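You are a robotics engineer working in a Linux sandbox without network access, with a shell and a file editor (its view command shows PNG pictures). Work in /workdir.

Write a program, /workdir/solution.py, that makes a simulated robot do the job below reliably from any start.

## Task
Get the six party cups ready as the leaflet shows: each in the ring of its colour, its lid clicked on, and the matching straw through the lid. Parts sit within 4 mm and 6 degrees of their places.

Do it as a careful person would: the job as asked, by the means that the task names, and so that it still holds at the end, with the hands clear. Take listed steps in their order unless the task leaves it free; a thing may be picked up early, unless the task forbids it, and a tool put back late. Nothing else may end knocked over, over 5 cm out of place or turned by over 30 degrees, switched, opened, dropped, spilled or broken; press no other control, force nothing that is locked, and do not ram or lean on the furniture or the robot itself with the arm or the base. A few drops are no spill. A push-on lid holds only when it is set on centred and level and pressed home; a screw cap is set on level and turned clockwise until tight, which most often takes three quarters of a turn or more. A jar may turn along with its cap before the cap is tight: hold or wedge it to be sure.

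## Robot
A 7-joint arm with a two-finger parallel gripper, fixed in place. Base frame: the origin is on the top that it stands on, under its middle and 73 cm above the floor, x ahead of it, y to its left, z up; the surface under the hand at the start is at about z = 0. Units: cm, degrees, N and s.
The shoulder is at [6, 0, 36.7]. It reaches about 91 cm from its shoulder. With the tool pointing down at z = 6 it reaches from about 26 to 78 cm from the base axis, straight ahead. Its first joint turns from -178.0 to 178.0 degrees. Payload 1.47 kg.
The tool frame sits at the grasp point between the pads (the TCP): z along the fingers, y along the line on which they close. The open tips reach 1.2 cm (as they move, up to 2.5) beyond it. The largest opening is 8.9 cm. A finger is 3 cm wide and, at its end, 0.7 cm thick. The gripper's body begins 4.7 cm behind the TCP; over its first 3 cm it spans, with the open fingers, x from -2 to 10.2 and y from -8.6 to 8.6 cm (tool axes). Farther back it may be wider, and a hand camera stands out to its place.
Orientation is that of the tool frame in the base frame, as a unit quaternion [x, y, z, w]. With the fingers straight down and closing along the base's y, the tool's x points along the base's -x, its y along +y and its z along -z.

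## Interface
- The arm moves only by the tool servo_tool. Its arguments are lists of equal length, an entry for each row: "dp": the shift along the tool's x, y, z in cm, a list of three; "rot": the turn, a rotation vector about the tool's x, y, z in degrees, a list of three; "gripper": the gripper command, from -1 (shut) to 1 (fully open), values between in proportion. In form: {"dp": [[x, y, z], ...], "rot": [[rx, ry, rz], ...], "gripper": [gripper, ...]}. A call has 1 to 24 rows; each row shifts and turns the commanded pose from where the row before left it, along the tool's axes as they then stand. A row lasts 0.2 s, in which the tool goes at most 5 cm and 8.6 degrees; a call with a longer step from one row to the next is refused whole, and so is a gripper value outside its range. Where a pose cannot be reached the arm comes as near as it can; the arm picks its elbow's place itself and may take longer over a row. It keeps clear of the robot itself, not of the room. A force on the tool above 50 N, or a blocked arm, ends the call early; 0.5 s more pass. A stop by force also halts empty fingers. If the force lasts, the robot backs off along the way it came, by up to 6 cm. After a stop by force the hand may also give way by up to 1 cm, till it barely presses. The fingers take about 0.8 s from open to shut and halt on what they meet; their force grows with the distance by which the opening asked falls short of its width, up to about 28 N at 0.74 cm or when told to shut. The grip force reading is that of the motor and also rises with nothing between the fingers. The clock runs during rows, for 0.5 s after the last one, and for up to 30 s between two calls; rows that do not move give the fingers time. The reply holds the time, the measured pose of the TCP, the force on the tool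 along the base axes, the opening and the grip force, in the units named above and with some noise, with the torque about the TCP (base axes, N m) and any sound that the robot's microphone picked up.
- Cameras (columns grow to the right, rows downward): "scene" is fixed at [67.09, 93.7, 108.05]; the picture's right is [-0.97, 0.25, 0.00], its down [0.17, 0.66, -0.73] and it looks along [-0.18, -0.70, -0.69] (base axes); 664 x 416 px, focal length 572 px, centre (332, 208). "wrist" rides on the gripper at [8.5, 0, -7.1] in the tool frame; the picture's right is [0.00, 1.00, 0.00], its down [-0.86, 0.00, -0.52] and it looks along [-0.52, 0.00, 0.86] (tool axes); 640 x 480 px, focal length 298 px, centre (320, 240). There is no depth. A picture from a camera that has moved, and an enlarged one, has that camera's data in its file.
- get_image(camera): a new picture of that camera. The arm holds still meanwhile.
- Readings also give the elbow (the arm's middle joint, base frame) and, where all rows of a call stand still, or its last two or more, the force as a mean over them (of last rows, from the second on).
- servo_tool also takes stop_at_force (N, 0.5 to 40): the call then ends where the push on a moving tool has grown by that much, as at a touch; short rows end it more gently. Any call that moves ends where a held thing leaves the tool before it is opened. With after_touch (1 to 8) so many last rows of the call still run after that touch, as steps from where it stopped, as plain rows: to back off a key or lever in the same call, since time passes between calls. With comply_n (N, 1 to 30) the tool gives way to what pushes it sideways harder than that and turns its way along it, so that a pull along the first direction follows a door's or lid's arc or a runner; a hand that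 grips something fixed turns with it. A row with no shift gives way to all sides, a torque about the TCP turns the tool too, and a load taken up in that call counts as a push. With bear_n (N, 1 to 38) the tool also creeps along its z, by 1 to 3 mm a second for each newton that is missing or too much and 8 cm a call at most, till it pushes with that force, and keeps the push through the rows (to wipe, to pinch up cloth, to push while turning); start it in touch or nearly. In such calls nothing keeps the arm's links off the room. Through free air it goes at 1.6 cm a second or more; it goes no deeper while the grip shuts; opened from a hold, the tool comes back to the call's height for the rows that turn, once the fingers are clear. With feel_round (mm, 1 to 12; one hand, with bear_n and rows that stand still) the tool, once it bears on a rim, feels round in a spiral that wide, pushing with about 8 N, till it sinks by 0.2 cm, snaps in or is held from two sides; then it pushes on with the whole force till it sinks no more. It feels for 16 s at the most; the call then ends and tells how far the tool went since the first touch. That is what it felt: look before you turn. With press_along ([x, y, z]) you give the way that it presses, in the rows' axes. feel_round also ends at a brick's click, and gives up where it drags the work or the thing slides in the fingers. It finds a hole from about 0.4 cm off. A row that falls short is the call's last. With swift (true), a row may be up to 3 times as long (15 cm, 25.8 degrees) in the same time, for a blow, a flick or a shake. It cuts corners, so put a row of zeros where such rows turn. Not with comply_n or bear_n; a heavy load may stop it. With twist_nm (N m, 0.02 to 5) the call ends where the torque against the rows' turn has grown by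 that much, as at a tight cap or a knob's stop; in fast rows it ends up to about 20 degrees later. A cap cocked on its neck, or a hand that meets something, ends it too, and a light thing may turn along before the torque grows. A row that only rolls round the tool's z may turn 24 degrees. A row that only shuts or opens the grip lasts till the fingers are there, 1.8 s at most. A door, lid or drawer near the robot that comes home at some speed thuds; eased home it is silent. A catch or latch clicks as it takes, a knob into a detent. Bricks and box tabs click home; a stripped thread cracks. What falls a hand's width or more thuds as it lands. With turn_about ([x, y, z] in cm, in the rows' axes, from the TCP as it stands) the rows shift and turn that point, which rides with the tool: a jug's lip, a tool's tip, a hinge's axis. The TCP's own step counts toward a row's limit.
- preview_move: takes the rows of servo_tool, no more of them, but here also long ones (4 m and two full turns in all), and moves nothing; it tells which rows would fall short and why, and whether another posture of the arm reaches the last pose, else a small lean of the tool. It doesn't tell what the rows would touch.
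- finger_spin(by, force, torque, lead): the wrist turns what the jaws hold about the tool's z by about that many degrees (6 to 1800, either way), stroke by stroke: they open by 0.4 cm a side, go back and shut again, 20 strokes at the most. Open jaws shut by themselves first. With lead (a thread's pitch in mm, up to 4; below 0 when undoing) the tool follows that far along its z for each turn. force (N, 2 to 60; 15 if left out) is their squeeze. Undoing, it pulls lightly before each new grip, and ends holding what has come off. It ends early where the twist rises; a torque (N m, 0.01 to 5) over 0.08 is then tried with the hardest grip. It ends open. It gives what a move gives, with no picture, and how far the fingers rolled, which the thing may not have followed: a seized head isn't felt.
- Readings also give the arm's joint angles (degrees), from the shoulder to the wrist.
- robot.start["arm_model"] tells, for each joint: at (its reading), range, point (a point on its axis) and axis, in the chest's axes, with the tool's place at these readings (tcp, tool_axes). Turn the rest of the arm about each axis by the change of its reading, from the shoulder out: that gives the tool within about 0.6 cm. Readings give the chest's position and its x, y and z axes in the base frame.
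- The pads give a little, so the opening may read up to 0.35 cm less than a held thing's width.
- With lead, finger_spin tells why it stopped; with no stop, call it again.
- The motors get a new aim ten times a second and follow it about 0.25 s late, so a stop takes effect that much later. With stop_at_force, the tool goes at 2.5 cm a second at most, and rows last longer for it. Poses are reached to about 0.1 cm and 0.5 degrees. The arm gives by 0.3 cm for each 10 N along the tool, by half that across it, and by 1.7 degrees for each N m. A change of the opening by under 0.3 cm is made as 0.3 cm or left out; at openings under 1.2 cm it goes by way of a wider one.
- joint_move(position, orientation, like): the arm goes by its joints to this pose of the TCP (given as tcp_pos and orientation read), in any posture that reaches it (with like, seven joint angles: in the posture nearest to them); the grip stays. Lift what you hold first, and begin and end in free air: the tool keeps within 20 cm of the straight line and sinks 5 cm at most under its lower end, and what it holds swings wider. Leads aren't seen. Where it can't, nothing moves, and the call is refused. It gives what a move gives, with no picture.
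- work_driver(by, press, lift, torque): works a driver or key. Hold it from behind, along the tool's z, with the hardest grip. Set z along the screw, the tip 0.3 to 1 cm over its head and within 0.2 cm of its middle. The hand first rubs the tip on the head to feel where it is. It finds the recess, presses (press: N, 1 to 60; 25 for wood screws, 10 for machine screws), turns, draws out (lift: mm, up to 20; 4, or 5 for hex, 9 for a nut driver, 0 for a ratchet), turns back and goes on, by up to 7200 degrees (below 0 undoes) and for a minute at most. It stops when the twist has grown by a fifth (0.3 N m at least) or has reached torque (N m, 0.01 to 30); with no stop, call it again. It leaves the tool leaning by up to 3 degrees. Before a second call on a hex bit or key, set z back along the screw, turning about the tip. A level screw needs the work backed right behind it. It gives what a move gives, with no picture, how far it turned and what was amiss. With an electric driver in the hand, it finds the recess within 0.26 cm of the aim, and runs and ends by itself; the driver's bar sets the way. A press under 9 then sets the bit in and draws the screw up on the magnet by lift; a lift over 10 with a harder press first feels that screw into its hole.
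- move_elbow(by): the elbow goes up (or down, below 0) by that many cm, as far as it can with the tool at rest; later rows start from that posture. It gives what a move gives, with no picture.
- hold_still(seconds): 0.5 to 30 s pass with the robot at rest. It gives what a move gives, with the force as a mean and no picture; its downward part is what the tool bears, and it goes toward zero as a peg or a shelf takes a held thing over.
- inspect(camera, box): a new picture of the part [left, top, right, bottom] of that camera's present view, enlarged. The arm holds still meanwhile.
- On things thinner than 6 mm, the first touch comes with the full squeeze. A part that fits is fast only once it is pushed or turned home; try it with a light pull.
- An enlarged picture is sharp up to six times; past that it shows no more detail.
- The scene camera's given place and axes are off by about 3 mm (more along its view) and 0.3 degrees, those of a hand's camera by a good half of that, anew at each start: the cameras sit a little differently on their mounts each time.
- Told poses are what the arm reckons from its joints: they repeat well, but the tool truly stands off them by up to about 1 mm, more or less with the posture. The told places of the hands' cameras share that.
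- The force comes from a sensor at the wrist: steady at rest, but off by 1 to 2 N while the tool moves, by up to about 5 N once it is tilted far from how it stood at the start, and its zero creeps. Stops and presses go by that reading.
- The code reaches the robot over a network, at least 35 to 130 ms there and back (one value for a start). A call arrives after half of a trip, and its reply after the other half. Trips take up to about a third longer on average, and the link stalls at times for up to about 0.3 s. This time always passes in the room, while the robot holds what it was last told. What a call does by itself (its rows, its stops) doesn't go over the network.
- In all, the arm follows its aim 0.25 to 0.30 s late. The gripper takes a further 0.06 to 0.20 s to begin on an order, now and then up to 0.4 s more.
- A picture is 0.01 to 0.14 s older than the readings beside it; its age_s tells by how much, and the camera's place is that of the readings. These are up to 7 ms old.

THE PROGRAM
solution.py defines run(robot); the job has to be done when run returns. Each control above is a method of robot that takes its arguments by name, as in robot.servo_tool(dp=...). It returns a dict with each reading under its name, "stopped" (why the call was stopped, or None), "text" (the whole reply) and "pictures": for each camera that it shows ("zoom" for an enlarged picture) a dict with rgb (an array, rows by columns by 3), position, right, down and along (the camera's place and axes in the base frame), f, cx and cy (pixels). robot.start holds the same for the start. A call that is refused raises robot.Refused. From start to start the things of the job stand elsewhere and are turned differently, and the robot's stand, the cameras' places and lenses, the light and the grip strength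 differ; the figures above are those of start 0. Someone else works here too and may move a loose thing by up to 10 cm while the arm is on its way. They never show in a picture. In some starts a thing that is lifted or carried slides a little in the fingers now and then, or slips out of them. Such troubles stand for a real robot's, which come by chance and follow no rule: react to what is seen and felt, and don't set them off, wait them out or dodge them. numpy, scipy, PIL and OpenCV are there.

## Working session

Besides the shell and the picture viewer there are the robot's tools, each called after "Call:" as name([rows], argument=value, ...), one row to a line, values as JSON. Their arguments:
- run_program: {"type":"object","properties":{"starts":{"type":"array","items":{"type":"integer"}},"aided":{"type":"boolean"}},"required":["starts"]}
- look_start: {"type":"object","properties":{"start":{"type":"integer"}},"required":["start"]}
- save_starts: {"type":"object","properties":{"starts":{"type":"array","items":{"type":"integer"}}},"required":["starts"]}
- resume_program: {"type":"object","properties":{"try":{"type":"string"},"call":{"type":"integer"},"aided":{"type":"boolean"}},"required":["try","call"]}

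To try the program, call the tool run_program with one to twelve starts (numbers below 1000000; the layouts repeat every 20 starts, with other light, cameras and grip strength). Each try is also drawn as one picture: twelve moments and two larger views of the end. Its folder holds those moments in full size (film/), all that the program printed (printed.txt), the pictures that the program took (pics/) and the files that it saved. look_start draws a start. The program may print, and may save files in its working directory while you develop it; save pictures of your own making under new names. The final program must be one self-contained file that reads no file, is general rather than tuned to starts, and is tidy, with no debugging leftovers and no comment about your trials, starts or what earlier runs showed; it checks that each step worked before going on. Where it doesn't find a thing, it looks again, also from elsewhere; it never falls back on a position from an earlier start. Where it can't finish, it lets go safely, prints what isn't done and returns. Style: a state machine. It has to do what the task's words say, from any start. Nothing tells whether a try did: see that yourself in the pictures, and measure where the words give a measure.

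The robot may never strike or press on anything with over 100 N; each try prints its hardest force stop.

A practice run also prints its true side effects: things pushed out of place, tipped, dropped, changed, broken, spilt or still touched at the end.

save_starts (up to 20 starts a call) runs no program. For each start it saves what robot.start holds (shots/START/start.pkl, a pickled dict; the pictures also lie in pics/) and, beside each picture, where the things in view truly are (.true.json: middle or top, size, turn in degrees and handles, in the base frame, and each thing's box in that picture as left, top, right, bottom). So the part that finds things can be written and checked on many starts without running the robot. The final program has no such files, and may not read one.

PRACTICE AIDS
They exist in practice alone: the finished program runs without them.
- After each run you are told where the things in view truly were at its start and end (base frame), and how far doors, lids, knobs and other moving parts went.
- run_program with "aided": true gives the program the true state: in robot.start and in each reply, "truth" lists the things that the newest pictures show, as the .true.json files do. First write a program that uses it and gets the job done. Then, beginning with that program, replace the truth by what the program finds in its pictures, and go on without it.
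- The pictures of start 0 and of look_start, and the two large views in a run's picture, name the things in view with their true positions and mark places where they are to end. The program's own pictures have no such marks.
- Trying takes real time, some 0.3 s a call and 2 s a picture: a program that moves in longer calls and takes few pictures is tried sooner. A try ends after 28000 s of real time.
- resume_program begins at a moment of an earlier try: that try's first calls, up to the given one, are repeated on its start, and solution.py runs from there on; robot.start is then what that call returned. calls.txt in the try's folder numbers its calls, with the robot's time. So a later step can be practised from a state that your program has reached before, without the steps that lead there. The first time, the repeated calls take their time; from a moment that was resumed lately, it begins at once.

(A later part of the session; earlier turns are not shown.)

```bash
cd /workdir; cat src/g_job.py
```

```text
# ---------------------------------------------------------------- the job

SURVEY_RADIUS, SURVEY_HEIGHT = 38.0, 40.0
SURVEY = ((-70, -90), (-25, -90), (20, -90), (45, 90), (0, 90), (-45, 90))
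CALIBRATION = ((120, 0), (40, 10), (-40, -10), (-120, 0))
HUB_LEVEL = LID_SEATED + LID_HEIGHT
ENTRY = {"cup": CARRIER_TOP + 0.8, "lid": RIM_LEVEL + 0.6, "straw": HUB_LEVEL + 0.6}
MOST_STATES, MOST_TROUBLES = 110, 14


class Job:
    """The state machine: each state is a method that returns the next state."""

    def __init__(self, robot):
        arm = Arm(robot.start)
        self.robot, self.hand, self.scene = robot, Hand(robot, arm), Scene()
        self.planner = Planner(arm, self.scene)
        self.steps = [(kind, colour) for kind in KINDS for colour in COLOURS]
        self.step = self.part = self.grasp = self.held = self.goal = self.yaw = self.way_back = self.straw_end = None
        self.overview, self.inspected, self.errand = [], False, False
        self.states, self.troubles = Counter(), Counter()

    def run(self):
        state = self.wake
        while state:
            self.states[self.step] += 1
            if self.states[self.step] > MOST_STATES or self.troubles[self.step] > MOST_TROUBLES:
                state = self.give_up
            try:
                state = state()
            except (Trouble, self.robot.Refused, np.linalg.LinAlgError) as trouble:
                print(f"Trouble: {trouble}.")
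                self.troubles[self.step] += 1
                state = self.recover
            self.planner.whim = min(0.2 * self.troubles[self.step], 1.5)

    def travel(self, pose):
        self.way_back = None
        self.hand.follow(self.planner.route(self.hand.pose, pose, self.hand.gap, self.held))

    def look_at(self, point, distance, side, lean=0.0):
        self.travel(self.planner.viewpoint(point, distance, side, lean, self.held))
        return self.hand.look()

    # Getting to know the table.

    def wake(self):
        self.hand.glide(self.hand.pose.moved(max(SURVEY_HEIGHT - 2 - self.hand.pose.p[2], 0.5) * EZ))
        self.straighten()
        return self.survey

    def straighten(self):
        self.hand.swing_to(from_polar([SURVEY_RADIUS, bearing(self.hand.pose.p), SURVEY_HEIGHT, 0, 0, 0]))

    def sweep(self):
        """Pictures of the whole table from high up."""
        shots = []
        for azimuth, side in SURVEY:
            azimuth += self.planner.whim * self.planner.chance.uniform(-8, 8)
            self.travel(from_polar([SURVEY_RADIUS, azimuth, SURVEY_HEIGHT, side, 0, 0]))
            shots.append(self.hand.shoot())
        if not self.overview:
            self.hand.camera.balance([shot[0] for shot in shots])
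        return [View(*shot, self.hand.camera) for shot in shots]

    def survey(self):
        self.scene = self.planner.scene = Scene()
        self.overview = self.sweep()
        self.scene.map(self.overview)
        return self.calibrate

    def calibrate(self):
        scene, camera = self.scene, self.hand.camera
        views = [self.look_at(scene.carrier.at(0, 0, CARRIER_TOP), 28, side, lean) for side, lean in CALIBRATION]
        carrier = calibrate(views, scene.carrier, camera)
        if carrier.score < 0.6:
            raise Trouble("the carrier's rings are not seen well")
        for view in self.overview:
            view.remount(camera.mount)
        scene.map(self.overview)
        scene.carrier, scene.homes = carrier, [part.placed(part.foot, EZ) for part in scene.loose if part.tilt < 5]
        return self.choose

    # Finding a part.

    def choose(self):
        left = [step for step in self.steps if step not in self.scene.placed]
        if not left:
            return self.finish if self.inspected else self.inspect
        self.step = left[0]
        self.goal = self.scene.goal(*self.step)
        parts = [part for part in self.scene.loose if part.name == self.goal.name]
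        if self.scene.lost or not parts:
            return self.search
        self.part = min(parts, key=lambda part: (self.scene.doubts(part), apart(part.foot, self.goal.foot)))
        return self.approach

    def look_round(self, point, distance, sides=(-100, 0, 100)):
        return [self.look_at(point, distance, side) for side in sides]

    def search(self):
        """Look for a part round where it was lost, and then all over the table."""
        scene = self.scene
        wanted = scene.lost.pop() if scene.lost else scene.likely_place(self.goal)
        centre = np.r_[wanted.middle[:2], 3.0]
        views = self.look_round(centre, 36)
        found = scene.find(wanted, views, centre, 26)
        if not found or scene.doubts(found):
            found = scene.find(wanted, views + self.sweep(), np.array([35.0, -5.0, 0.0]), 55) or found
        if not found:
            raise Trouble(f"the {wanted.name} is not to be seen")
        scene.loose.append(found)
        return self.choose

    def locate(self, view, part, slack):
        """Measure a loose part from near by, allowing for about this much of a shift."""
        others = self.scene.near(part)
        guesses, floor = [part], None
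        if part.kind == "straw" and not part.fallen:
            floor = part.foot[2] + RACK_TOP
            grid = level_grid(part.foot, 1.6 * slack, 0.1, 0.0)
            response = straw_response([view], part.colour, grid, part.foot[2], floor)
            guesses.append(part.placed(grid.reshape(-1, 3)[response.argmax()] + part.foot[2] * EZ, EZ))
        elif part.kind == "straw":
            guesses += [part.placed(part.foot + k * slack * unit(np.cross(EZ, part.axis)), part.axis) for k in (-0.6, 0.6)]
        elif part.kind == "lid" and part.tilt > 150:
            guesses += slides(part.placed(part.foot, -EZ), [EZ], (-0.3, 0, 0.3))
        elif part.kind == "lid":
            guesses += [lid for lid in detect_lids(view, part.foot, 2, part.foot[2], most=3) if apart(lid.foot, part.foot) < 3]
        elif not part.fallen and part.foot[2] < 1.5:
            guesses += detect_cups(view, part.colour, self.scene.backdrop(view))
        shift, lift, tilt = {"cup": (1.0, 0.25, 8), "lid": (0.5, 0.15, 5), "straw": (0.5, 0.08, 1.5)}[part.kind]
        spread, spans = slack * np.array([shift, shift, lift]), pixels(view, part, shift * np.array([0.8, 0.5, 0.25, 0, 0]))

        def refit(guess):
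            return fit_part([view], guess, spread, slack * tilt, spans, others=others, floor=floor)

        seen = max(map(refit, guesses), key=lambda fit: fit.score)
        if part.kind == "cup":
            seen = best_tilt(seen, refit, CUP_HEIGHT, (9, 18))
        if seen.score < CONVINCING[part.kind]:
            self.scene.doubt(part)
            raise Trouble(f"the {part.name} is not where it was")
        moved = np.linalg.norm(seen.middle - part.middle) > 1.2 * slack or angle_between(seen.axis, part.axis) > 6
        part.foot, part.axis, part.score = seen.foot, seen.axis, seen.score
        return not moved

    # Taking it.

    def approach(self):
        """Go to a part. One that cannot be taken to its goal as it lies, or that is in the way, is first moved elsewhere."""
        hand, part, planner = self.hand, self.part, self.planner
        direct = planner.grasp(part, self.goal) if part.name == self.goal.name else None
        spare = None if direct and direct.cost < 10 else planner.grasp(part)
        self.grasp = direct if not spare or direct and direct.cost < spare.cost + 10 else spare
        self.errand = self.grasp is spare
        if not self.grasp:
            self.part = planner.blocker(part)
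            if self.part:
                return self.approach
            if self.scene.doubts(part) > 2:
                return self.give_up
            self.scene.doubt(part)
            raise Trouble(f"there is no room to grasp the {part.name}")
        part.foot, part.axis = self.grasp.part.foot, self.grasp.part.axis
        hand.asked = opening(girth(self.grasp.hold))
        self.travel(self.grasp.pose.backed(STANDOFF))
        return self.take if self.locate(hand.look(), part, 1.0) else self.approach

    def take(self):
        hand, part, grasp = self.hand, self.part, self.grasp
        grasp.follow(part)
        self.way_back = grasp.pose.backed(STANDOFF)
        short = 0.7 * grasp.grounded * EZ
        hand.settle(grasp.pose.moved(short).backed(4.5), np.zeros(3), 0.15)
        if hand.feel(grasp.pose.moved(short), 6.0):
            raise Trouble(f"the fingers met something at the {part.name}")
        if not self.locate(hand.look(), part, 0.4):
            raise Trouble(f"the {part.name} has moved")
        grasp.follow(part)
        hand.settle(grasp.pose.moved(short), np.zeros(3), 0.1)
        if grasp.grounded:
            hand.touch_down(grasp.pose)
        sideways = hand.pose.R[:, 1]
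        held = part.seen_from(hand.pose.moved((part.at(-grasp.hold.foot @ grasp.hold.axis) - hand.pose.p) @ sideways * sideways))
        if not hand.seize(girth(grasp.hold)):
            hand.grip(opening(hand.width))
            raise Trouble(f"the fingers missed the {part.name}")
        self.held, self.way_back = held, hand.pose.moved(grasp.way_out * STANDOFF)
        self.scene.loose.remove(part)
        hand.glide(self.way_back, 2.0)
        return self.put_down if self.errand else self.carry

    def write_off(self):
        """Take the held part as lost."""
        part, self.held = self.held.carried_by(self.hand.pose), None
        self.scene.lose(part)
        raise Trouble(f"the {part.name} has left the fingers")

    def check_hold(self, view):
        """Measure how the held part sits in the fingers; tells whether that is about as before."""
        before = self.held.carried_by(view.tool)
        seen = fit_held(view, before)
        shown = seen.score > CONVINCING[seen.kind]
        if self.hand.empty() or not (shown or self.hand.holds()):
            self.write_off()
        if not shown:
            raise Trouble(f"the {seen.name} is not seen well in the fingers")
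        self.held = seen.seen_from(view.tool)
        return angle_between(seen.axis, before.axis) < 6

    # Putting it in its place.

    def pose_at(self, height):
        """The tool's pose with the held part over its goal and its foot at this height."""
        return poses_for(self.held, self.goal.placed(np.r_[self.goal.foot[:2], height], self.goal.axis), self.yaw)

    def foot_height(self):
        return self.held.carried_by(self.hand.pose).foot[2]

    def in_hand(self, view):
        return [self.held.carried_by(view.tool)] if self.held else []

    def carry(self):
        self.goal = self.scene.goal(*self.step)
        self.yaw, cost = self.planner.placing(self.held, self.goal)
        if not np.isfinite(cost) or self.held.kind == "straw" and not STRAW_LEANS[0] - 7 < lean_of(self.held) < STRAW_LEANS[1] + 10:
            return self.put_down
        above = self.pose_at(self.goal.foot[2] + self.scene.clear_rise(self.goal))
        self.travel(above.moved(aside_for_look(self.held, above)))
        view = self.hand.look()
        steady = self.check_hold(view)
        rings = self.check_carrier([view])
        if not (rings if self.held.kind == "cup" else self.check_base(view)) and not self.inspected:
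            return self.inspect
        before, self.goal = self.goal, self.scene.goal(*self.step)
        return self.line_up if steady and apart(before.foot, self.goal.foot) < 1.0 else self.carry

    def check_carrier(self, views, guess=None):
        parts = self.scene.parts() + [part for view in views for part in self.in_hand(view)]
        carrier = fit_carrier(views, guess or self.scene.carrier, parts)
        if carrier.score > 0.4:
            self.scene.move_carrier(carrier)
        return carrier.score > 0.4

    def check_base(self, view):
        """Measure the cup that a lid goes on, or the lid that a straw goes through."""
        kind, colour = self.step
        return self.check_placed([view], KINDS[KINDS.index(kind) - 1], colour)

    def check_placed(self, views, kind, colour):
        """Measure a part that stands in the carrier; tells whether it sits as it should."""
        part = self.scene.placed[kind, colour]
        others = [other for other in self.scene.near(part) if apart(other.foot, part.foot) > 3 or other.top[2] > part.top[2]]
        others += [held for view in views for held in self.in_hand(view)]
        floor = {"cup": CARRIER_TOP + 0.3, "lid": None, "straw": HUB_LEVEL + 0.2}[kind]
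        pivot, spread, play, slant = ((HUB_LEVEL - STRAW_SEATED, (0.1, 0.1, 0.3), 1.0, 9) if kind == "straw"
                                      else (part.length, (0.3, 0.3, 0.06), 0.5, 6))

        def refit(guess):
            return fit_part(views, guess, spread, 1.5, pixels(views[0], part, (0.5, 0.3, 0, 0)), pivot, others=others, floor=floor)

        seen = refit(part.placed(part.at(pivot) - pivot * EZ, EZ))
        if kind == "straw":
            seen = best_tilt(seen, refit, pivot, (3,))
        off = np.linalg.norm(seen.at(pivot) - self.scene.goal(kind, colour).at(pivot))
        sits = seen.score > 0.3 and seen.tilt < slant and off < play
        if sits:
            self.scene.placed[kind, colour] = seen
        return sits

    def line_up(self):
        hand, kind = self.hand, self.held.kind
        self.way_back = self.pose_at(self.foot_height())
        hand.glide(self.way_back)
        if kind == "straw":
            return self.aim_straw
        if hand.feel(self.pose_at(ENTRY[kind] + 1.0), 6.0):
            raise Trouble(f"something lies under the {self.held.name}")
        if not self.check_hold(hand.look()):
            raise Trouble(f"the {self.held.name} has swung in the fingers")
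        hand.settle(self.pose_at(ENTRY[kind]), self.held.foot, 0.15)
        return self.set_cup if kind == "cup" else self.fit_lid

    def set_cup(self):
        if not self.hand.feel(self.pose_at(CARRIER_FLOOR + 0.4), 5.0):
            self.hand.feel(self.pose_at(CARRIER_FLOOR - 0.3), 3.0, 0.12)
        if self.foot_height() > CARRIER_FLOOR + 0.45:
            raise Trouble("the cup does not go down into its ring")
        return self.release

    def fit_lid(self):
        """Lower the lid over the rim. Where it catches, the torque tells on which side it has to go."""
        hand = self.hand
        hand.tare()
        for _ in range(7):
            hand.settle(self.pose_at(RIM_LEVEL + 0.3), self.held.foot, 0.06)
            if hand.tare() > 3.0:
                raise Trouble("something lies on the cup")
            lowered = 0.0
            for depth in (self.foot_height() - RIM_LEVEL + 0.25, 0.15, 0.12):
                hand.nudge(-depth * EZ)
                lowered += depth
                if hand.load[2] > 2.2:
                    break
            if hand.empty():
                break
            if self.foot_height() < LID_RESTING + 0.25:
                return self.press_lid
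            twist = 100 * hand.twist - np.cross(self.held.carried_by(hand.pose).foot - hand.pose.p, hand.load)
            self.goal = self.goal.placed(self.goal.foot + 0.1 * unit(np.cross(EZ, twist)), EZ)
            hand.nudge(lowered * EZ)
            self.check_hold(hand.look())
        raise Trouble("the lid does not go over the cup's rim")

    def press_lid(self):
        """Press step by step till the lid clicks, and keep the arm from yielding sideways."""
        hand = self.hand
        start, pushed, drift, hand.heard = hand.pose.p, np.zeros(3), np.zeros(3), ""
        while "snap" not in hand.heard and hand.load[2] < 40 and pushed[2] > -3.5:
            drift = 0.5 * drift + (0.7 * (start - hand.pose.p) + 0.012 * hand.load) * [1, 1, 0]
            shift = drift.clip(-0.2, 0.2) - 0.25 * EZ
            hand.nudge(shift)
            pushed += shift
        hand.nudge(pushed * (hand.pose.p[2] - start[2] - pushed[2]) / min(pushed[2], -0.25))
        if "snap" not in hand.heard:
            raise Trouble("the lid did not click")
        return self.release

    def sighted(self, height, level):
        """The pose with the straw's tip at this height, on the line of sight to the lid's axis at that level.

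        A picture tells the tip's distance least well, and on this line that does not matter.
        """
        pose = self.pose_at(level)
        sight = pose.R @ (self.held.foot - CAMERA_AT)
        return pose.moved((height - level) * sight / sight[2])

    def aim_straw(self):
        """Measure the tip against the white of the lid beside the hub, and the hole in the same picture."""
        hand, before = self.hand, self.held.foot
        pose = self.sighted(HUB_LEVEL + 1.6, LID_SEATED + LID_DISC)
        hand.glide(pose.moved((HUB_RADIUS + LID_RADIUS) / 2 * pose.R[:, 1]))
        view = hand.look()
        if not self.check_hold(view):
            raise Trouble(f"the {self.held.name} has swung in the fingers")
        if self.check_base(view):
            self.goal = self.scene.goal(*self.step)
        self.straw_end = upper_end(view, self.held)
        return self.thread_straw if np.linalg.norm(self.held.foot - before) < 0.8 else self.aim_straw

    def thread_straw(self):
        """Put the tip a little way into the hole and go on down. A straw that misses slides up in the fingers."""
        hand, held = self.hand, self.held
        hand.glide(self.sighted(HUB_LEVEL + 1.2, HUB_LEVEL))
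        hand.settle(self.sighted(ENTRY["straw"], HUB_LEVEL), held.foot, 0.06)
        blocked = hand.feel(self.sighted(HUB_LEVEL - 0.5, HUB_LEVEL), 4.0, 0.15) or hand.feel(self.pose_at(HUB_LEVEL - 1.5), 4.0, 0.2)
        if not blocked and upper_end(hand.look(), held) < max(self.straw_end, STRAW_LENGTH) + 0.85:
            fingers = hand.pose.to_base(box_corners((-1.5, 1.5), (0,), (tip_reach(hand.gap),)))[:, 2].min()
            hand.feel(self.pose_at(max(STRAW_SEATED - 0.4, self.foot_height() - fingers + HUB_LEVEL + 0.4)), 4.0)
            if self.foot_height() < HUB_LEVEL - 6:
                return self.release
        slide = min(HUB_LEVEL - self.foot_height(), (PALM - held.top[2]) / min(held.axis[2], -0.1))
        self.held = held.placed(held.at(slide), held.axis)
        raise Trouble("the straw missed the hole")

    def let_go(self):
        self.hand.grip(opening(self.hand.width))
        self.held, self.way_back = None, self.hand.pose.moved(STANDOFF * EZ)

    def release(self):
        self.let_go()
        self.scene.placed[self.step], self.inspected = self.goal, False
        self.hand.glide(self.way_back)
        return self.choose if self.check_placed([self.hand.look()], *self.step) else self.inspect

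    def inspect(self):
        """Look at the carrier from several sides. What does not sit as it should has to be done again."""
        scene = self.scene
        centre = scene.carrier.at(0, 0, LID_SEATED)
        views = self.look_round(centre, 28)
        if not (self.check_carrier(views) or self.check_carrier(views, search_carrier(views, centre, 16))):
            raise Trouble("the carrier is not to be seen")
        for colour in self.step[1:] if self.held else COLOURS:
            for kind in [kind for kind in reversed(KINDS) if (kind, colour) in scene.placed]:
                top = scene.placed[kind, colour].top
                if self.check_placed(views, kind, colour) or self.check_placed(self.look_round(top, 24, (140, 50, -50)), kind, colour):
                    break
                scene.lose(scene.placed.pop((kind, colour)))
        self.inspected = True
        if self.held:
            return self.carry if scene.ready_for(*self.step) else self.put_down
        return self.choose

    # When things go wrong.

    def recover(self):
        """Get back into free air, see what is in the fingers, and go on from there."""
        hand = self.hand
        way_back, self.way_back = self.way_back, None
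        hand.glide(way_back or hand.pose.moved(np.clip(SURVEY_HEIGHT - hand.pose.p[2], 0.1, 3) * EZ))
        if hand.twisted():
            with suppress(Trouble):
                hand.glide(hand.pose.moved(max(SURVEY_HEIGHT - 12 - hand.pose.p[2], 0.1) * EZ))
            self.straighten()
        if not self.scene.homes:
            return self.survey
        if not self.held:
            return self.choose
        if self.errand or not self.step or self.troubles[self.step] % 4 == 0:
            return self.put_down
        self.check_hold(hand.look())
        return self.carry

    def put_down(self):
        """Leave the held part at a free place, to take it anew."""
        hand, held = self.hand, self.held
        if hand.empty():
            self.write_off()
        self.errand = True
        self.goal, self.yaw = self.planner.resting_place(held, self.scene.goal(held.kind, held.colour or COLOURS[0]))
        self.travel(self.pose_at(self.goal.foot[2] + STANDOFF))
        self.way_back = hand.pose
        if not hand.feel(self.pose_at(self.goal.foot[2] + 0.6), 5.0):
            hand.feel(self.pose_at(self.goal.foot[2] - (held.kind != "lid") * (MAT_TOP + 0.3)), 3.0, 0.12)
        self.scene.lose(held.carried_by(hand.pose))
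        self.let_go()
        hand.glide(self.way_back)
        return self.choose

    def give_up(self):
        """Leave out the present step and those that build on it."""
        if not self.step:
            return self.finish()
        kind, colour = self.step
        self.steps = [step for step in self.steps if step[1] != colour or KINDS.index(step[0]) < KINDS.index(kind)]
        self.step = None
        return self.put_down if self.held else self.choose

    def finish(self):
        with suppress(Trouble, self.robot.Refused):
            if self.held:
                self.put_down()
            self.travel(from_polar([SURVEY_RADIUS, bearing(self.hand.pose.p), SURVEY_HEIGHT, 0, 0, 0]))
        left = [f"{colour} {kind}" for kind in KINDS for colour in COLOURS if (kind, colour) not in self.scene.placed]
        print("Not done: " + ", ".join(left) + "." if left else "All six cups are ready.")


def run(robot):
    Job(robot).run()
```

```bash
cd /workdir; cat src/a_head.py src/b_view.py
```

```text
"""Party cup set: six cups into their rings, six lids clicked on, six straws through the lids.

Things are found by fitting their known shapes to pictures of the wrist camera, whose mount is
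calibrated on the carrier's rings. Grasps and routes are checked against a model of the hand, the
arm and all that was seen. A state machine takes the leaflet's steps in order and checks each one.
Units: cm, degrees, N; base frame unless said otherwise.
"""
from collections import Counter
from contextlib import suppress
from dataclasses import dataclass
from itertools import combinations

import cv2
import numpy as np
from scipy.optimize import linear_sum_assignment
from scipy.spatial.transform import Rotation

# The set. Heights of a part are measured from its foot along its axis.
KINDS = ("cup", "lid", "straw")
COLOURS = ("yellow", "orange", "red", "purple", "blue", "green")
HUES = {"red": (-14, 11), "orange": (15, 33), "yellow": (40, 68),
        "green": (95, 170), "blue": (195, 235), "purple": (248, 305)}
SATURATION = {"red": 0.52, "orange": 0.62, "yellow": 0.53, "green": 0.33, "blue": 0.40, "purple": 0.30}
SLOTS = {"red": (-8.2, 4.2), "orange": (0.0, 4.2), "yellow": (8.2, 4.2),
         "green": (-8.2, -4.2), "blue": (0.0, -4.2), "purple": (8.2, -4.2)}
MAT_TOP = 0.6
CARRIER_HALF, CARRIER_TOP, CARRIER_FLOOR = (13.5, 8.8), 5.8, 2.2
RING_INNER, RING_OUTER = 2.65, 3.6
CUP_HEIGHT, CUP_RIM, CUP_FOOT, CUP_WALL = 8.5, 2.9, 2.26, 0.16
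CUP_FLOOR = (2.19, 0.4)
LID_RADIUS, LID_DISC, LID_HEIGHT, HUB_RADIUS = 3.16, 0.945, 2.245, 1.4
LID_PROFILE = np.array([(3.0, 0.0), (LID_RADIUS, 0.0), (LID_RADIUS, 0.69), (3.045, LID_DISC), (HUB_RADIUS, LID_DISC),
                        (HUB_RADIUS, 2.14), (1.3, LID_HEIGHT), (0.675, LID_HEIGHT), (0.47, 2.04)])
LID_HOLLOW = ((2.92, 0.72), (0.44, 0.72))
STRAW_LENGTH, STRAW_RADIUS, STRAW_BORE = 15.0, 0.4, 0.33
RACK_TOP, RACK_PITCH = 4.1, 4.4
RIM_LEVEL, LID_RESTING, LID_SEATED, STRAW_SEATED = 10.7, 10.1, 9.97, 2.6
LEAFLET_WIDTH, LEAFLET_HEIGHT, LEAFLET_SLOPE = 42.0, 29.7, 60.0

# The robot.
SHOULDER = np.array([6.0, 0.0, 36.7])
FULL_GAP, PALM = 8.9, -4.7
CAMERA_AT = np.array([8.5, 0.0, -7.1])
LINE_OF_SIGHT = np.array([-0.36, 0.0, 0.933])

# Handling: how much a slanted grasp is disliked, the slants at which a held straw's tip is in view, how
# far short of a grasp the hand stops to look, the openings tried on a straw, and the score of a part seen.
LEAN_PRICE = {"cup": 0.35, "lid": 0.9, "straw": 0.5}
STRAW_LEANS = (-50, 20)
STANDOFF = 7.5
PINCH_START, PINCHES = 1.4, (0.79, 0.78, 0.77, 0.76, 0.76, 0.75, 0.75, 0.74, 0.74, 0.74)
CONVINCING = {"cup": 0.35, "lid": 0.55, "straw": 0.4}

EX, EY, EZ = np.eye(3)
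TOOL_DOWN = np.diag([1.0, -1.0, -1.0])


class Trouble(Exception):
    """A step that did not go as it should."""


# ---------------------------------------------------------------- geometry

def unit(v):
    v = np.asarray(v, float)
    return v / np.maximum(np.linalg.norm(v, axis=-1, keepdims=True), 1e-12)


def turn(rotvec):
    """Matrix of a rotation vector in degrees."""
    return Rotation.from_rotvec(np.asarray(rotvec, float), degrees=True).as_matrix()


def turn_of(matrix):
    return Rotation.from_matrix(matrix).as_rotvec(degrees=True)


def angle_between(a, b):
    return float(np.degrees(np.arccos(np.clip(unit(a) @ unit(b), -1, 1))))


def align(a, b):
    """The least rotation that takes direction a to direction b."""
    normal = np.cross(a, b)
    if np.linalg.norm(normal) < 1e-9:
        normal = across(a)[0]
    return turn(unit(normal) * angle_between(a, b))


def across(axis):
    """Two unit vectors square to the axis and to each other."""
    first = unit(np.cross(axis, EY if abs(axis[1]) < 0.8 else EX))
    return first, np.cross(axis, first)


def wrap(degrees):
    return (degrees + 180.0) % 360.0 - 180.0


def heading(degrees):
    return np.array([np.cos(np.radians(degrees)), np.sin(np.radians(degrees)), 0.0])


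def bearing(point):
    """Direction of a point as seen from the arm's first axis."""
    return float(np.degrees(np.arctan2(point[1] - SHOULDER[1], point[0] - SHOULDER[0])))


def reach(point):
    return float(np.hypot(point[0] - SHOULDER[0], point[1] - SHOULDER[1]))


def apart(a, b):
    """Distance seen from above."""
    return float(np.hypot(a[0] - b[0], a[1] - b[1]))


def tool_axes(yaw, lean):
    """Fingers down and the camera on the side of yaw; lean swings the fingers to that side."""
    return turn(np.multiply.outer(yaw, EZ)) @ turn(np.multiply.outer(lean, -EY)) @ TOOL_DOWN


def tip_reach(gap):
    """How far the finger tips lie beyond the TCP; the fingers swing on 5.5 cm links."""
    return np.sqrt(5.5 ** 2 - (gap / 2 - 0.9) ** 2) - 3.0


@dataclass
class Pose:
    """A place and the axes there; or a stack of these."""
    p: np.ndarray
    R: np.ndarray

    def to_base(self, points):
        return np.asarray(points) @ self.R.T + self.p

    def to_local(self, points):
        return (np.asarray(points) - self.p) @ self.R

    def moved(self, shift):
        return Pose(self.p + shift, self.R)

    def backed(self, distance):
        return self.moved(-distance * self.R[..., 2])

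    def __getitem__(self, index):
        return Pose(self.p[index], self.R[index])


@dataclass(eq=False)
class Part:
    """A cup, lid or straw: the middle of its foot, its axis, and how well a picture bore it out."""
    kind: str
    colour: str
    foot: np.ndarray
    axis: np.ndarray
    score: float = 0.0

    def at(self, height):
        return self.foot + np.multiply.outer(height, self.axis)

    @property
    def name(self):
        return f"{self.colour} {self.kind}" if self.colour else self.kind

    @property
    def length(self):
        return {"cup": CUP_HEIGHT, "lid": LID_HEIGHT, "straw": STRAW_LENGTH}[self.kind]

    @property
    def middle(self):
        return self.at(self.length / 2)

    @property
    def top(self):
        return self.at(self.length)

    @property
    def tilt(self):
        return angle_between(self.axis, EZ)

    @property
    def fallen(self):
        return self.tilt > 25

    def placed(self, foot, axis):
        return Part(self.kind, self.colour, np.asarray(foot, float), unit(axis), self.score)

    def swung(self, point, rotvec):
        R = turn(rotvec)
        return self.placed(point + R @ (self.foot - point), R @ self.axis)

    def flipped(self):
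        return self.placed(self.top, -self.axis)

    def seen_from(self, pose):
        return self.placed(pose.to_local(self.foot), self.axis @ pose.R)

    def carried_by(self, pose):
        return self.placed(pose.to_base(self.foot), pose.R @ self.axis)


@dataclass
class Fixture:
    """The carrier, the rack or the leaflet: where it stands and how it is turned."""
    centre: np.ndarray
    yaw: float
    score: float = 0.0

    def at(self, x, y, z):
        return np.r_[self.centre[:2], z] + x * heading(self.yaw) + y * heading(self.yaw + 90)

    def slot(self, colour, z=CARRIER_TOP):
        return self.at(*SLOTS[colour], z)


# ---------------------------------------------------------------- pictures

def ramp(x, low, high):
    return np.clip((x - low) / (high - low), 0, 1)


def sample(image, uv, outside=0.0):
    """Bilinear values of an image at picture coordinates of any shape."""
    flat = np.nan_to_num(uv.reshape(-1, 2) - 0.5).clip(-1e4, 1e4).astype(np.float32)
    count = len(flat)
    grid = np.zeros((max(-(-count // 1024), 1) * 1024, 2), np.float32)
    grid[:count] = flat
    values = cv2.remap(image, grid.reshape(-1, 1024, 2), None, cv2.INTER_LINEAR,
                       borderMode=cv2.BORDER_CONSTANT, borderValue=outside)
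    return values.reshape(-1, *image.shape[2:])[:count].reshape(uv.shape[:-1] + image.shape[2:])


def box_corners(xs, ys, zs):
    return np.array([[x, y, z] for x in xs for y in ys for z in zs], float)


def hand_hulls(gap):
    """Convex pieces of the hand that the wrist camera can see, in the tool frame."""
    tip, half = tip_reach(gap), gap / 2
    pieces = [box_corners((-2, 2.1), (-5.2, 5.2), (-6.5, -4.6))]
    for side in (1, -1):
        pad = box_corners((-1.55, 1.55), (side * half, side * (half + 0.8)), (tip - 4.0, tip))
        joint = box_corners((-1.6, 1.6), (side * half, side * (half + 2.1)), (tip - 5.4, tip - 3.7))
        links = box_corners((-1.6, 1.6), (side * min(half, 1.3), side * (half + 4.0)), (-6.5, tip - 6.0))
        pieces += [np.vstack([pad, joint[joint[:, 2] > tip - 4] * [0.6, 1, 1]]), np.vstack([joint, links])]
    return pieces


def shade_of(hsv, name, paleness=1.0, drift=0.0):
    """How surely each pixel has one of the set's colours, or is "grey", from 0 to 1. In deep shade the hue may drift."""
    hue, saturation = hsv[..., 0], hsv[..., 1] * paleness
    if name == "grey":
        return 1 - ramp(saturation, 0.22, 0.34)
    low, high = HUES[name]
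    off = np.abs(wrap(hue - (low + high) / 2)) - (high - low) / 2 - drift * (1 - ramp(hsv[..., 2], 0.1, 0.16))
    return (1 - ramp(off, -2, 3)) * ramp(saturation, SATURATION[name] - 0.06, SATURATION[name] + 0.06)


def told_pose(picture):
    axes = np.column_stack([picture[key] for key in ("right", "down", "along")])
    return Pose(np.asarray(picture["position"], float), Rotation.from_matrix(axes).as_matrix())


class Camera:
    """What is learnt about the wrist camera: its colour cast and how it sits on its mount."""

    def __init__(self):
        self.gains = np.ones(3, np.float32)
        self.mount = np.zeros(6)

    def balance(self, pictures):
        """Find the greys, as the cluster of colours nearest to neutral, and make them neutral."""
        pixels = np.vstack([p["rgb"][::4, ::4].reshape(-1, 3) for p in pictures]).astype(float)
        pixels = pixels[(pixels.min(1) > 45) & (pixels.max(1) < 250)]
        tint = np.log(pixels[:, [0, 2]] / pixels[:, [1]])
        grey = np.zeros(2)
        for radius in (0.26, 0.22, 0.18, 0.14, 0.12, 0.12):
            near = np.linalg.norm(tint - grey, axis=1) < radius
            if near.any():
                grey = tint[near].mean(0)
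        self.gains = np.exp([-grey[0], 0.0, -grey[1]]).astype(np.float32)


class View:
    """A wrist picture with its camera's pose, the tool's pose and a mask of what the hand hides."""

    def __init__(self, picture, tool, gap, camera):
        self.tool = tool
        self.f, self.centre = picture["f"], np.array([picture["cx"], picture["cy"]])
        self.told = told_pose(picture)
        self.remount(camera.mount)
        self.rgb = picture["rgb"].astype(np.float32) * camera.gains / 255
        self.tone = np.sqrt(cv2.GaussianBlur(self.rgb, (0, 0), 0.7))
        self.hsv = cv2.cvtColor(cv2.GaussianBlur(self.rgb, (0, 0), 0.8), cv2.COLOR_RGB2HSV)
        self.maps = {}
        hand = self.outline([self.tool.to_base(hull) for hull in hand_hulls(gap)])
        margin = 2 * int(self.f / 100) + 1
        self.free = 1 - cv2.dilate(hand, np.ones((margin, margin), np.uint8)).astype(np.float32)

    def remount(self, mount):
        self.eye = Pose(self.told.to_base(mount[:3]), self.told.R @ turn(mount[3:]))

    def project(self, points):
        local = self.eye.to_local(points)
        return self.centre + self.f * local[..., :2] / np.maximum(local[..., 2:], 0.5)

    def ray(self, uv):
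        return self.eye.R @ np.r_[(np.asarray(uv) - self.centre) / self.f, 1.0]

    def on_level(self, uv, z):
        """The point at height z that shows at these picture coordinates."""
        ray = self.ray(uv)
        return self.eye.p + ray * (z - self.eye.p[2]) / min(ray[2], -1e-3)

    def scale(self, point):
        """Pixels per cm at a point."""
        return self.f / max(self.eye.to_local(point)[2], 0.5)

    def sees(self, points):
        return sample(self.free, self.project(points)) > 0.99

    def outline(self, hulls):
        """A mask of the convex hulls of some sets of points."""
        mask = np.zeros(self.rgb.shape[:2], np.uint8)
        for hull in hulls:
            uv = np.int32((self.project(hull).clip(-4000, 4000) - 0.5) * 8)
            cv2.fillConvexPoly(mask, cv2.convexHull(uv), 1, shift=3)
        return mask

    def shade(self, name):
        if name not in self.maps:
            self.maps[name] = shade_of(self.hsv, name) * ramp(self.hsv[..., 2], 0.03, 0.06)
        return self.maps[name]

    def streaks(self, colour, width):
        """What has a colour and is narrower than this many pixels."""
        return cv2.morphologyEx(self.shade(colour), cv2.MORPH_TOPHAT, disc_kernel(width / 2))


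def disc_kernel(radius):
    size = 2 * max(int(round(radius)), 1) + 1
    return cv2.getStructuringElement(cv2.MORPH_ELLIPSE, (size, size))


def level_grid(centre, half, step, z):
    """Points of a level square; rows run along y and columns along x."""
    ticks = np.arange(-half, half + step / 2, step)
    x, y = np.meshgrid(centre[0] + ticks, centre[1] + ticks)
    return np.stack([x, y, np.full_like(x, z)], -1)


def annulus(inner, outer, step):
    ticks = np.arange(-round(outer / step), round(outer / step) + 1) * step
    radius = np.hypot(*np.meshgrid(ticks, ticks))
    kernel = ((radius >= inner) & (radius <= outer)).astype(np.float32)
    return kernel / kernel.sum()


def shifted(image, shift):
    """The value that lies this many cells away, for each cell of a map."""
    return cv2.warpAffine(image, np.float32([[1, 0, -shift[0]], [0, 1, -shift[1]]]), image.shape[::-1])


def convolve(image, kernel):
    return cv2.filter2D(image, -1, kernel, borderType=cv2.BORDER_CONSTANT)


# ---------------------------------------------------------------- fitting shapes to edges

@dataclass
class Edge:
    """Points on one edge of a shape, with the direction in which each leads off the shape.

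    The shape's side of the edge should have the colour inside; where it has not, as on a glossy wall
    seen at a slant, the edge counts with the weight pale. A rising edge gets brighter off the shape.
    """
    points: np.ndarray
    along: np.ndarray
    off: np.ndarray
    shown: np.ndarray
    inside: str = None
    outside_differs: bool = False
    contrast: float = 0.06
    pale: float = 0.0
    rising: bool = False


def circle(centre, axis, radius, count):
    """Points of a circle with their tangents and outward directions."""
    first, second = across(axis)
    angles = np.arange(count)[:, None] * 2 * np.pi / count
    radial = np.cos(angles) * first + np.sin(angles) * second
    return centre + radius * radial, np.cross(axis, radial), radial


def find_edge(view, edge, span):
    """Search across an edge for the step in the picture: its place, the way across and a weight."""
    uv = view.project(edge.points)
    along = unit(view.project(edge.points + 0.02 * edge.along) - uv)
    normal = along[:, ::-1] * [1, -1]
    normal *= np.where(np.sum(normal * (view.project(edge.points + 0.02 * edge.off) - uv), 1) < 0, -1, 1)[:, None]
    offsets = np.arange(-span - 3, span + 3.1, 0.5)
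    probes = uv[:, None] + offsets[:, None] * normal[:, None]
    tone = sum(sample(view.tone, probes + side * along[:, None]) for side in (-1, 0, 1)) / 3
    step = np.linalg.norm(tone[:, 8:-4] - tone[:, 4:-8], axis=2)
    gate = np.ones_like(step)
    if edge.rising:
        gate *= np.sum(tone[:, 8:-4] - tone[:, 4:-8], axis=2) > 0
    if edge.inside:
        shade = sample(view.shade(edge.inside), probes)
        gate *= edge.pale + (1 - edge.pale) * np.maximum(shade[:, 2:-10], shade[:, :-12])
        if edge.outside_differs:
            gate *= 1 - 0.7 * np.minimum(shade[:, 10:-2], shade[:, 12:])
    offsets = offsets[6:-6]
    rows = np.arange(len(uv))
    peaks = (step[:, 1:-1] >= step[:, :-2]) & (step[:, 1:-1] > step[:, 2:])
    merit = peaks * (np.sqrt(step) * gate * (1 - 0.5 * (offsets / span) ** 2))[:, 1:-1]
    best = merit.argmax(1) + 1
    left, middle, right = (step[rows, best + k] for k in (-1, 0, 1))
    offset = offsets[best] + 0.25 * (right - left) / np.maximum(2 * middle - left - right, 1e-6)
    usable = edge.shown & (sample(view.free, probes[:, [4, -5]]).min(1) > 0.99)
    weight = usable * peaks[rows, best - 1] * gate[rows, best] * ramp(middle / edge.contrast, 0.25, 1.0)
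    return uv + offset.clip(-span, span)[:, None] * normal, normal, weight, usable


def fit_edges(views, shape, start, spread, spans, visible=None, pixel=0.5, enough=0.25):
    """Fit shape(x, view), a list of edges, to pictures, with a prior of this spread round start.

    Returns x and the share of the visible edge points that the pictures bear out; that share is
    lowered if fewer than enough of one picture's points are visible.
    """
    start, spread = np.asarray(start, float), np.asarray(spread, float)
    x = start.copy()

    def misses(at, found):
        gaps = []
        for view, (targets, normals) in zip(views, found):
            points = np.vstack([edge.points for edge in shape(at, view)])
            gaps.append(np.sum((view.project(points) - targets) * normals, 1))
        return np.concatenate(gaps)

    for span in spans:
        hits = [[np.concatenate(column) for column in zip(*(find_edge(view, e, span) for e in (visible or shape)(x, view)))]
                for view in views]
        found = [hit[:2] for hit in hits]
        weight, usable = (np.concatenate([hit[k] for hit in hits]) for k in (2, 3))
        miss = misses(x, found)
        slopes = np.column_stack([(misses(x + 1e-3 * e, found) - miss) / 1e-3 for e in np.eye(len(x))])
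        change = np.zeros(len(x))
        for width in np.geomspace(span / 2, max(span / 6, pixel), 5):
            w = weight / (1 + ((miss + slopes @ change) / width) ** 2) ** 2 / max(span / 3, 2 * pixel) ** 2
            normal = slopes.T @ (w[:, None] * slopes) + np.diag(spread ** -2.0)
            change = -np.linalg.solve(normal, slopes.T @ (w * miss) + (x - start) / spread ** 2)
        x = x + change
    borne = weight * (np.abs(miss + slopes @ change) < 2.5 * pixel)
    return x, float(borne.sum() / max(usable.sum(), enough * len(usable) / len(views), 1))


def hidden_by(view, points, parts):
    """Which points lie behind one of these cups or lids, as the camera sees them."""
    hidden = np.zeros(len(points), bool)
    lines = points - view.eye.p
    for part in parts:
        low, high = {"cup": (CUP_FOOT, CUP_RIM), "lid": (LID_RADIUS, LID_RADIUS),
                     "straw": (STRAW_RADIUS, STRAW_RADIUS)}[part.kind]
        length = LID_DISC if part.kind == "lid" else part.length
        for share in np.linspace(0, 1, {"cup": 9, "lid": 2, "straw": 30}[part.kind]):
            centre = part.at(share * length) - view.eye.p
            facing = lines @ part.axis
            way = (centre @ part.axis) / np.where(np.abs(facing) < 1e-6, 1e-6, facing)
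            off = np.linalg.norm(way[:, None] * lines - centre, axis=1)
            hidden |= (way > 0) & (way < 0.995) & (off < low + share * (high - low) + 0.15)
    return hidden


# ---------------------------------------------------------------- the carrier

def ring_edges(carrier, view, parts):
    edges = []
    for colour in COLOURS:
        centre = carrier.slot(colour)
        filled = any(part.kind == "cup" and apart(part.foot, centre) < 1 for part in parts)
        for radius, sense in ((RING_OUTER, 1), (RING_INNER, -1))[:1 if filled else 2]:
            points, along, radial = circle(centre, EZ, radius, 36)
            edges.append(Edge(points, along, sense * radial, ~hidden_by(view, points, parts), colour, True, 0.08))
    return edges


def fit_carrier(views, guess, parts=(), spans=(6, 3, 2)):
    """Refine the carrier's pose; parts may hide it, and those that stand in it move with it."""
    def at(x):
        return Fixture(x[:2], x[2])

    def shape(x, view):
        return ring_edges(at(x), view, parts)

    x, score = fit_edges(views, shape, np.r_[guess.centre[:2], guess.yaw], (2, 2, 10), spans)
    return Fixture(x[:2], x[2], score)


def search_carrier(views, centre, half, step=0.5):
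    """The pose at which the pattern of coloured rings shows best in the pictures."""
    grid = level_grid(centre, half, step, CARRIER_TOP)
    band, beyond = annulus(RING_INNER + 0.1, RING_OUTER - 0.1, step), annulus(RING_OUTER + 0.3, RING_OUTER + 1.1, step)
    uvs = [view.project(grid) for view in views]
    frees = [sample(view.free, uv) * ramp(view.eye.p[2] / np.linalg.norm(grid - view.eye.p, axis=2), 0.45, 0.7)
             for view, uv in zip(views, uvs)]
    seen = sum(frees)
    rings = {}
    for colour in COLOURS:
        shade = sum(sample(view.shade(colour), uv) * free for view, uv, free in zip(views, uvs, frees))
        shade = (shade / np.maximum(seen, 0.5)).astype(np.float32)
        rings[colour] = np.sqrt(np.maximum(convolve(shade, band) - convolve(shade, beyond), 0))
    best = Fixture(np.asarray(centre[:2], float), 0.0)
    for yaw in range(-180, 180, 3):
        total = 0
        for colour in COLOURS:
            total = total + shifted(rings[colour], Fixture(np.zeros(2), yaw).slot(colour) / step)
        peak = np.unravel_index(total.argmax(), total.shape)
        if total[peak] / 6 > best.score:
            best = Fixture(grid[peak][:2], float(yaw), float(total[peak] / 6))
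    return best


def calibrate(views, carrier, camera):
    """Find the camera's mount from pictures of the rings taken from several sides."""
    def shape(x, view):
        view.remount(x[3:])
        return ring_edges(Fixture(x[:2], x[2]), view, ())

    start = np.r_[carrier.centre[:2], carrier.yaw, np.zeros(6)]
    x, score = fit_edges(views, shape, start, (2, 2, 10) + (0.2,) * 3 + (0.25,) * 3, (8, 6, 4, 2, 2))
    for view in views:
        view.remount(x[3:])
    if score > 0.6:
        camera.mount = x[3:]
    return Fixture(x[:2], x[2], score)
```

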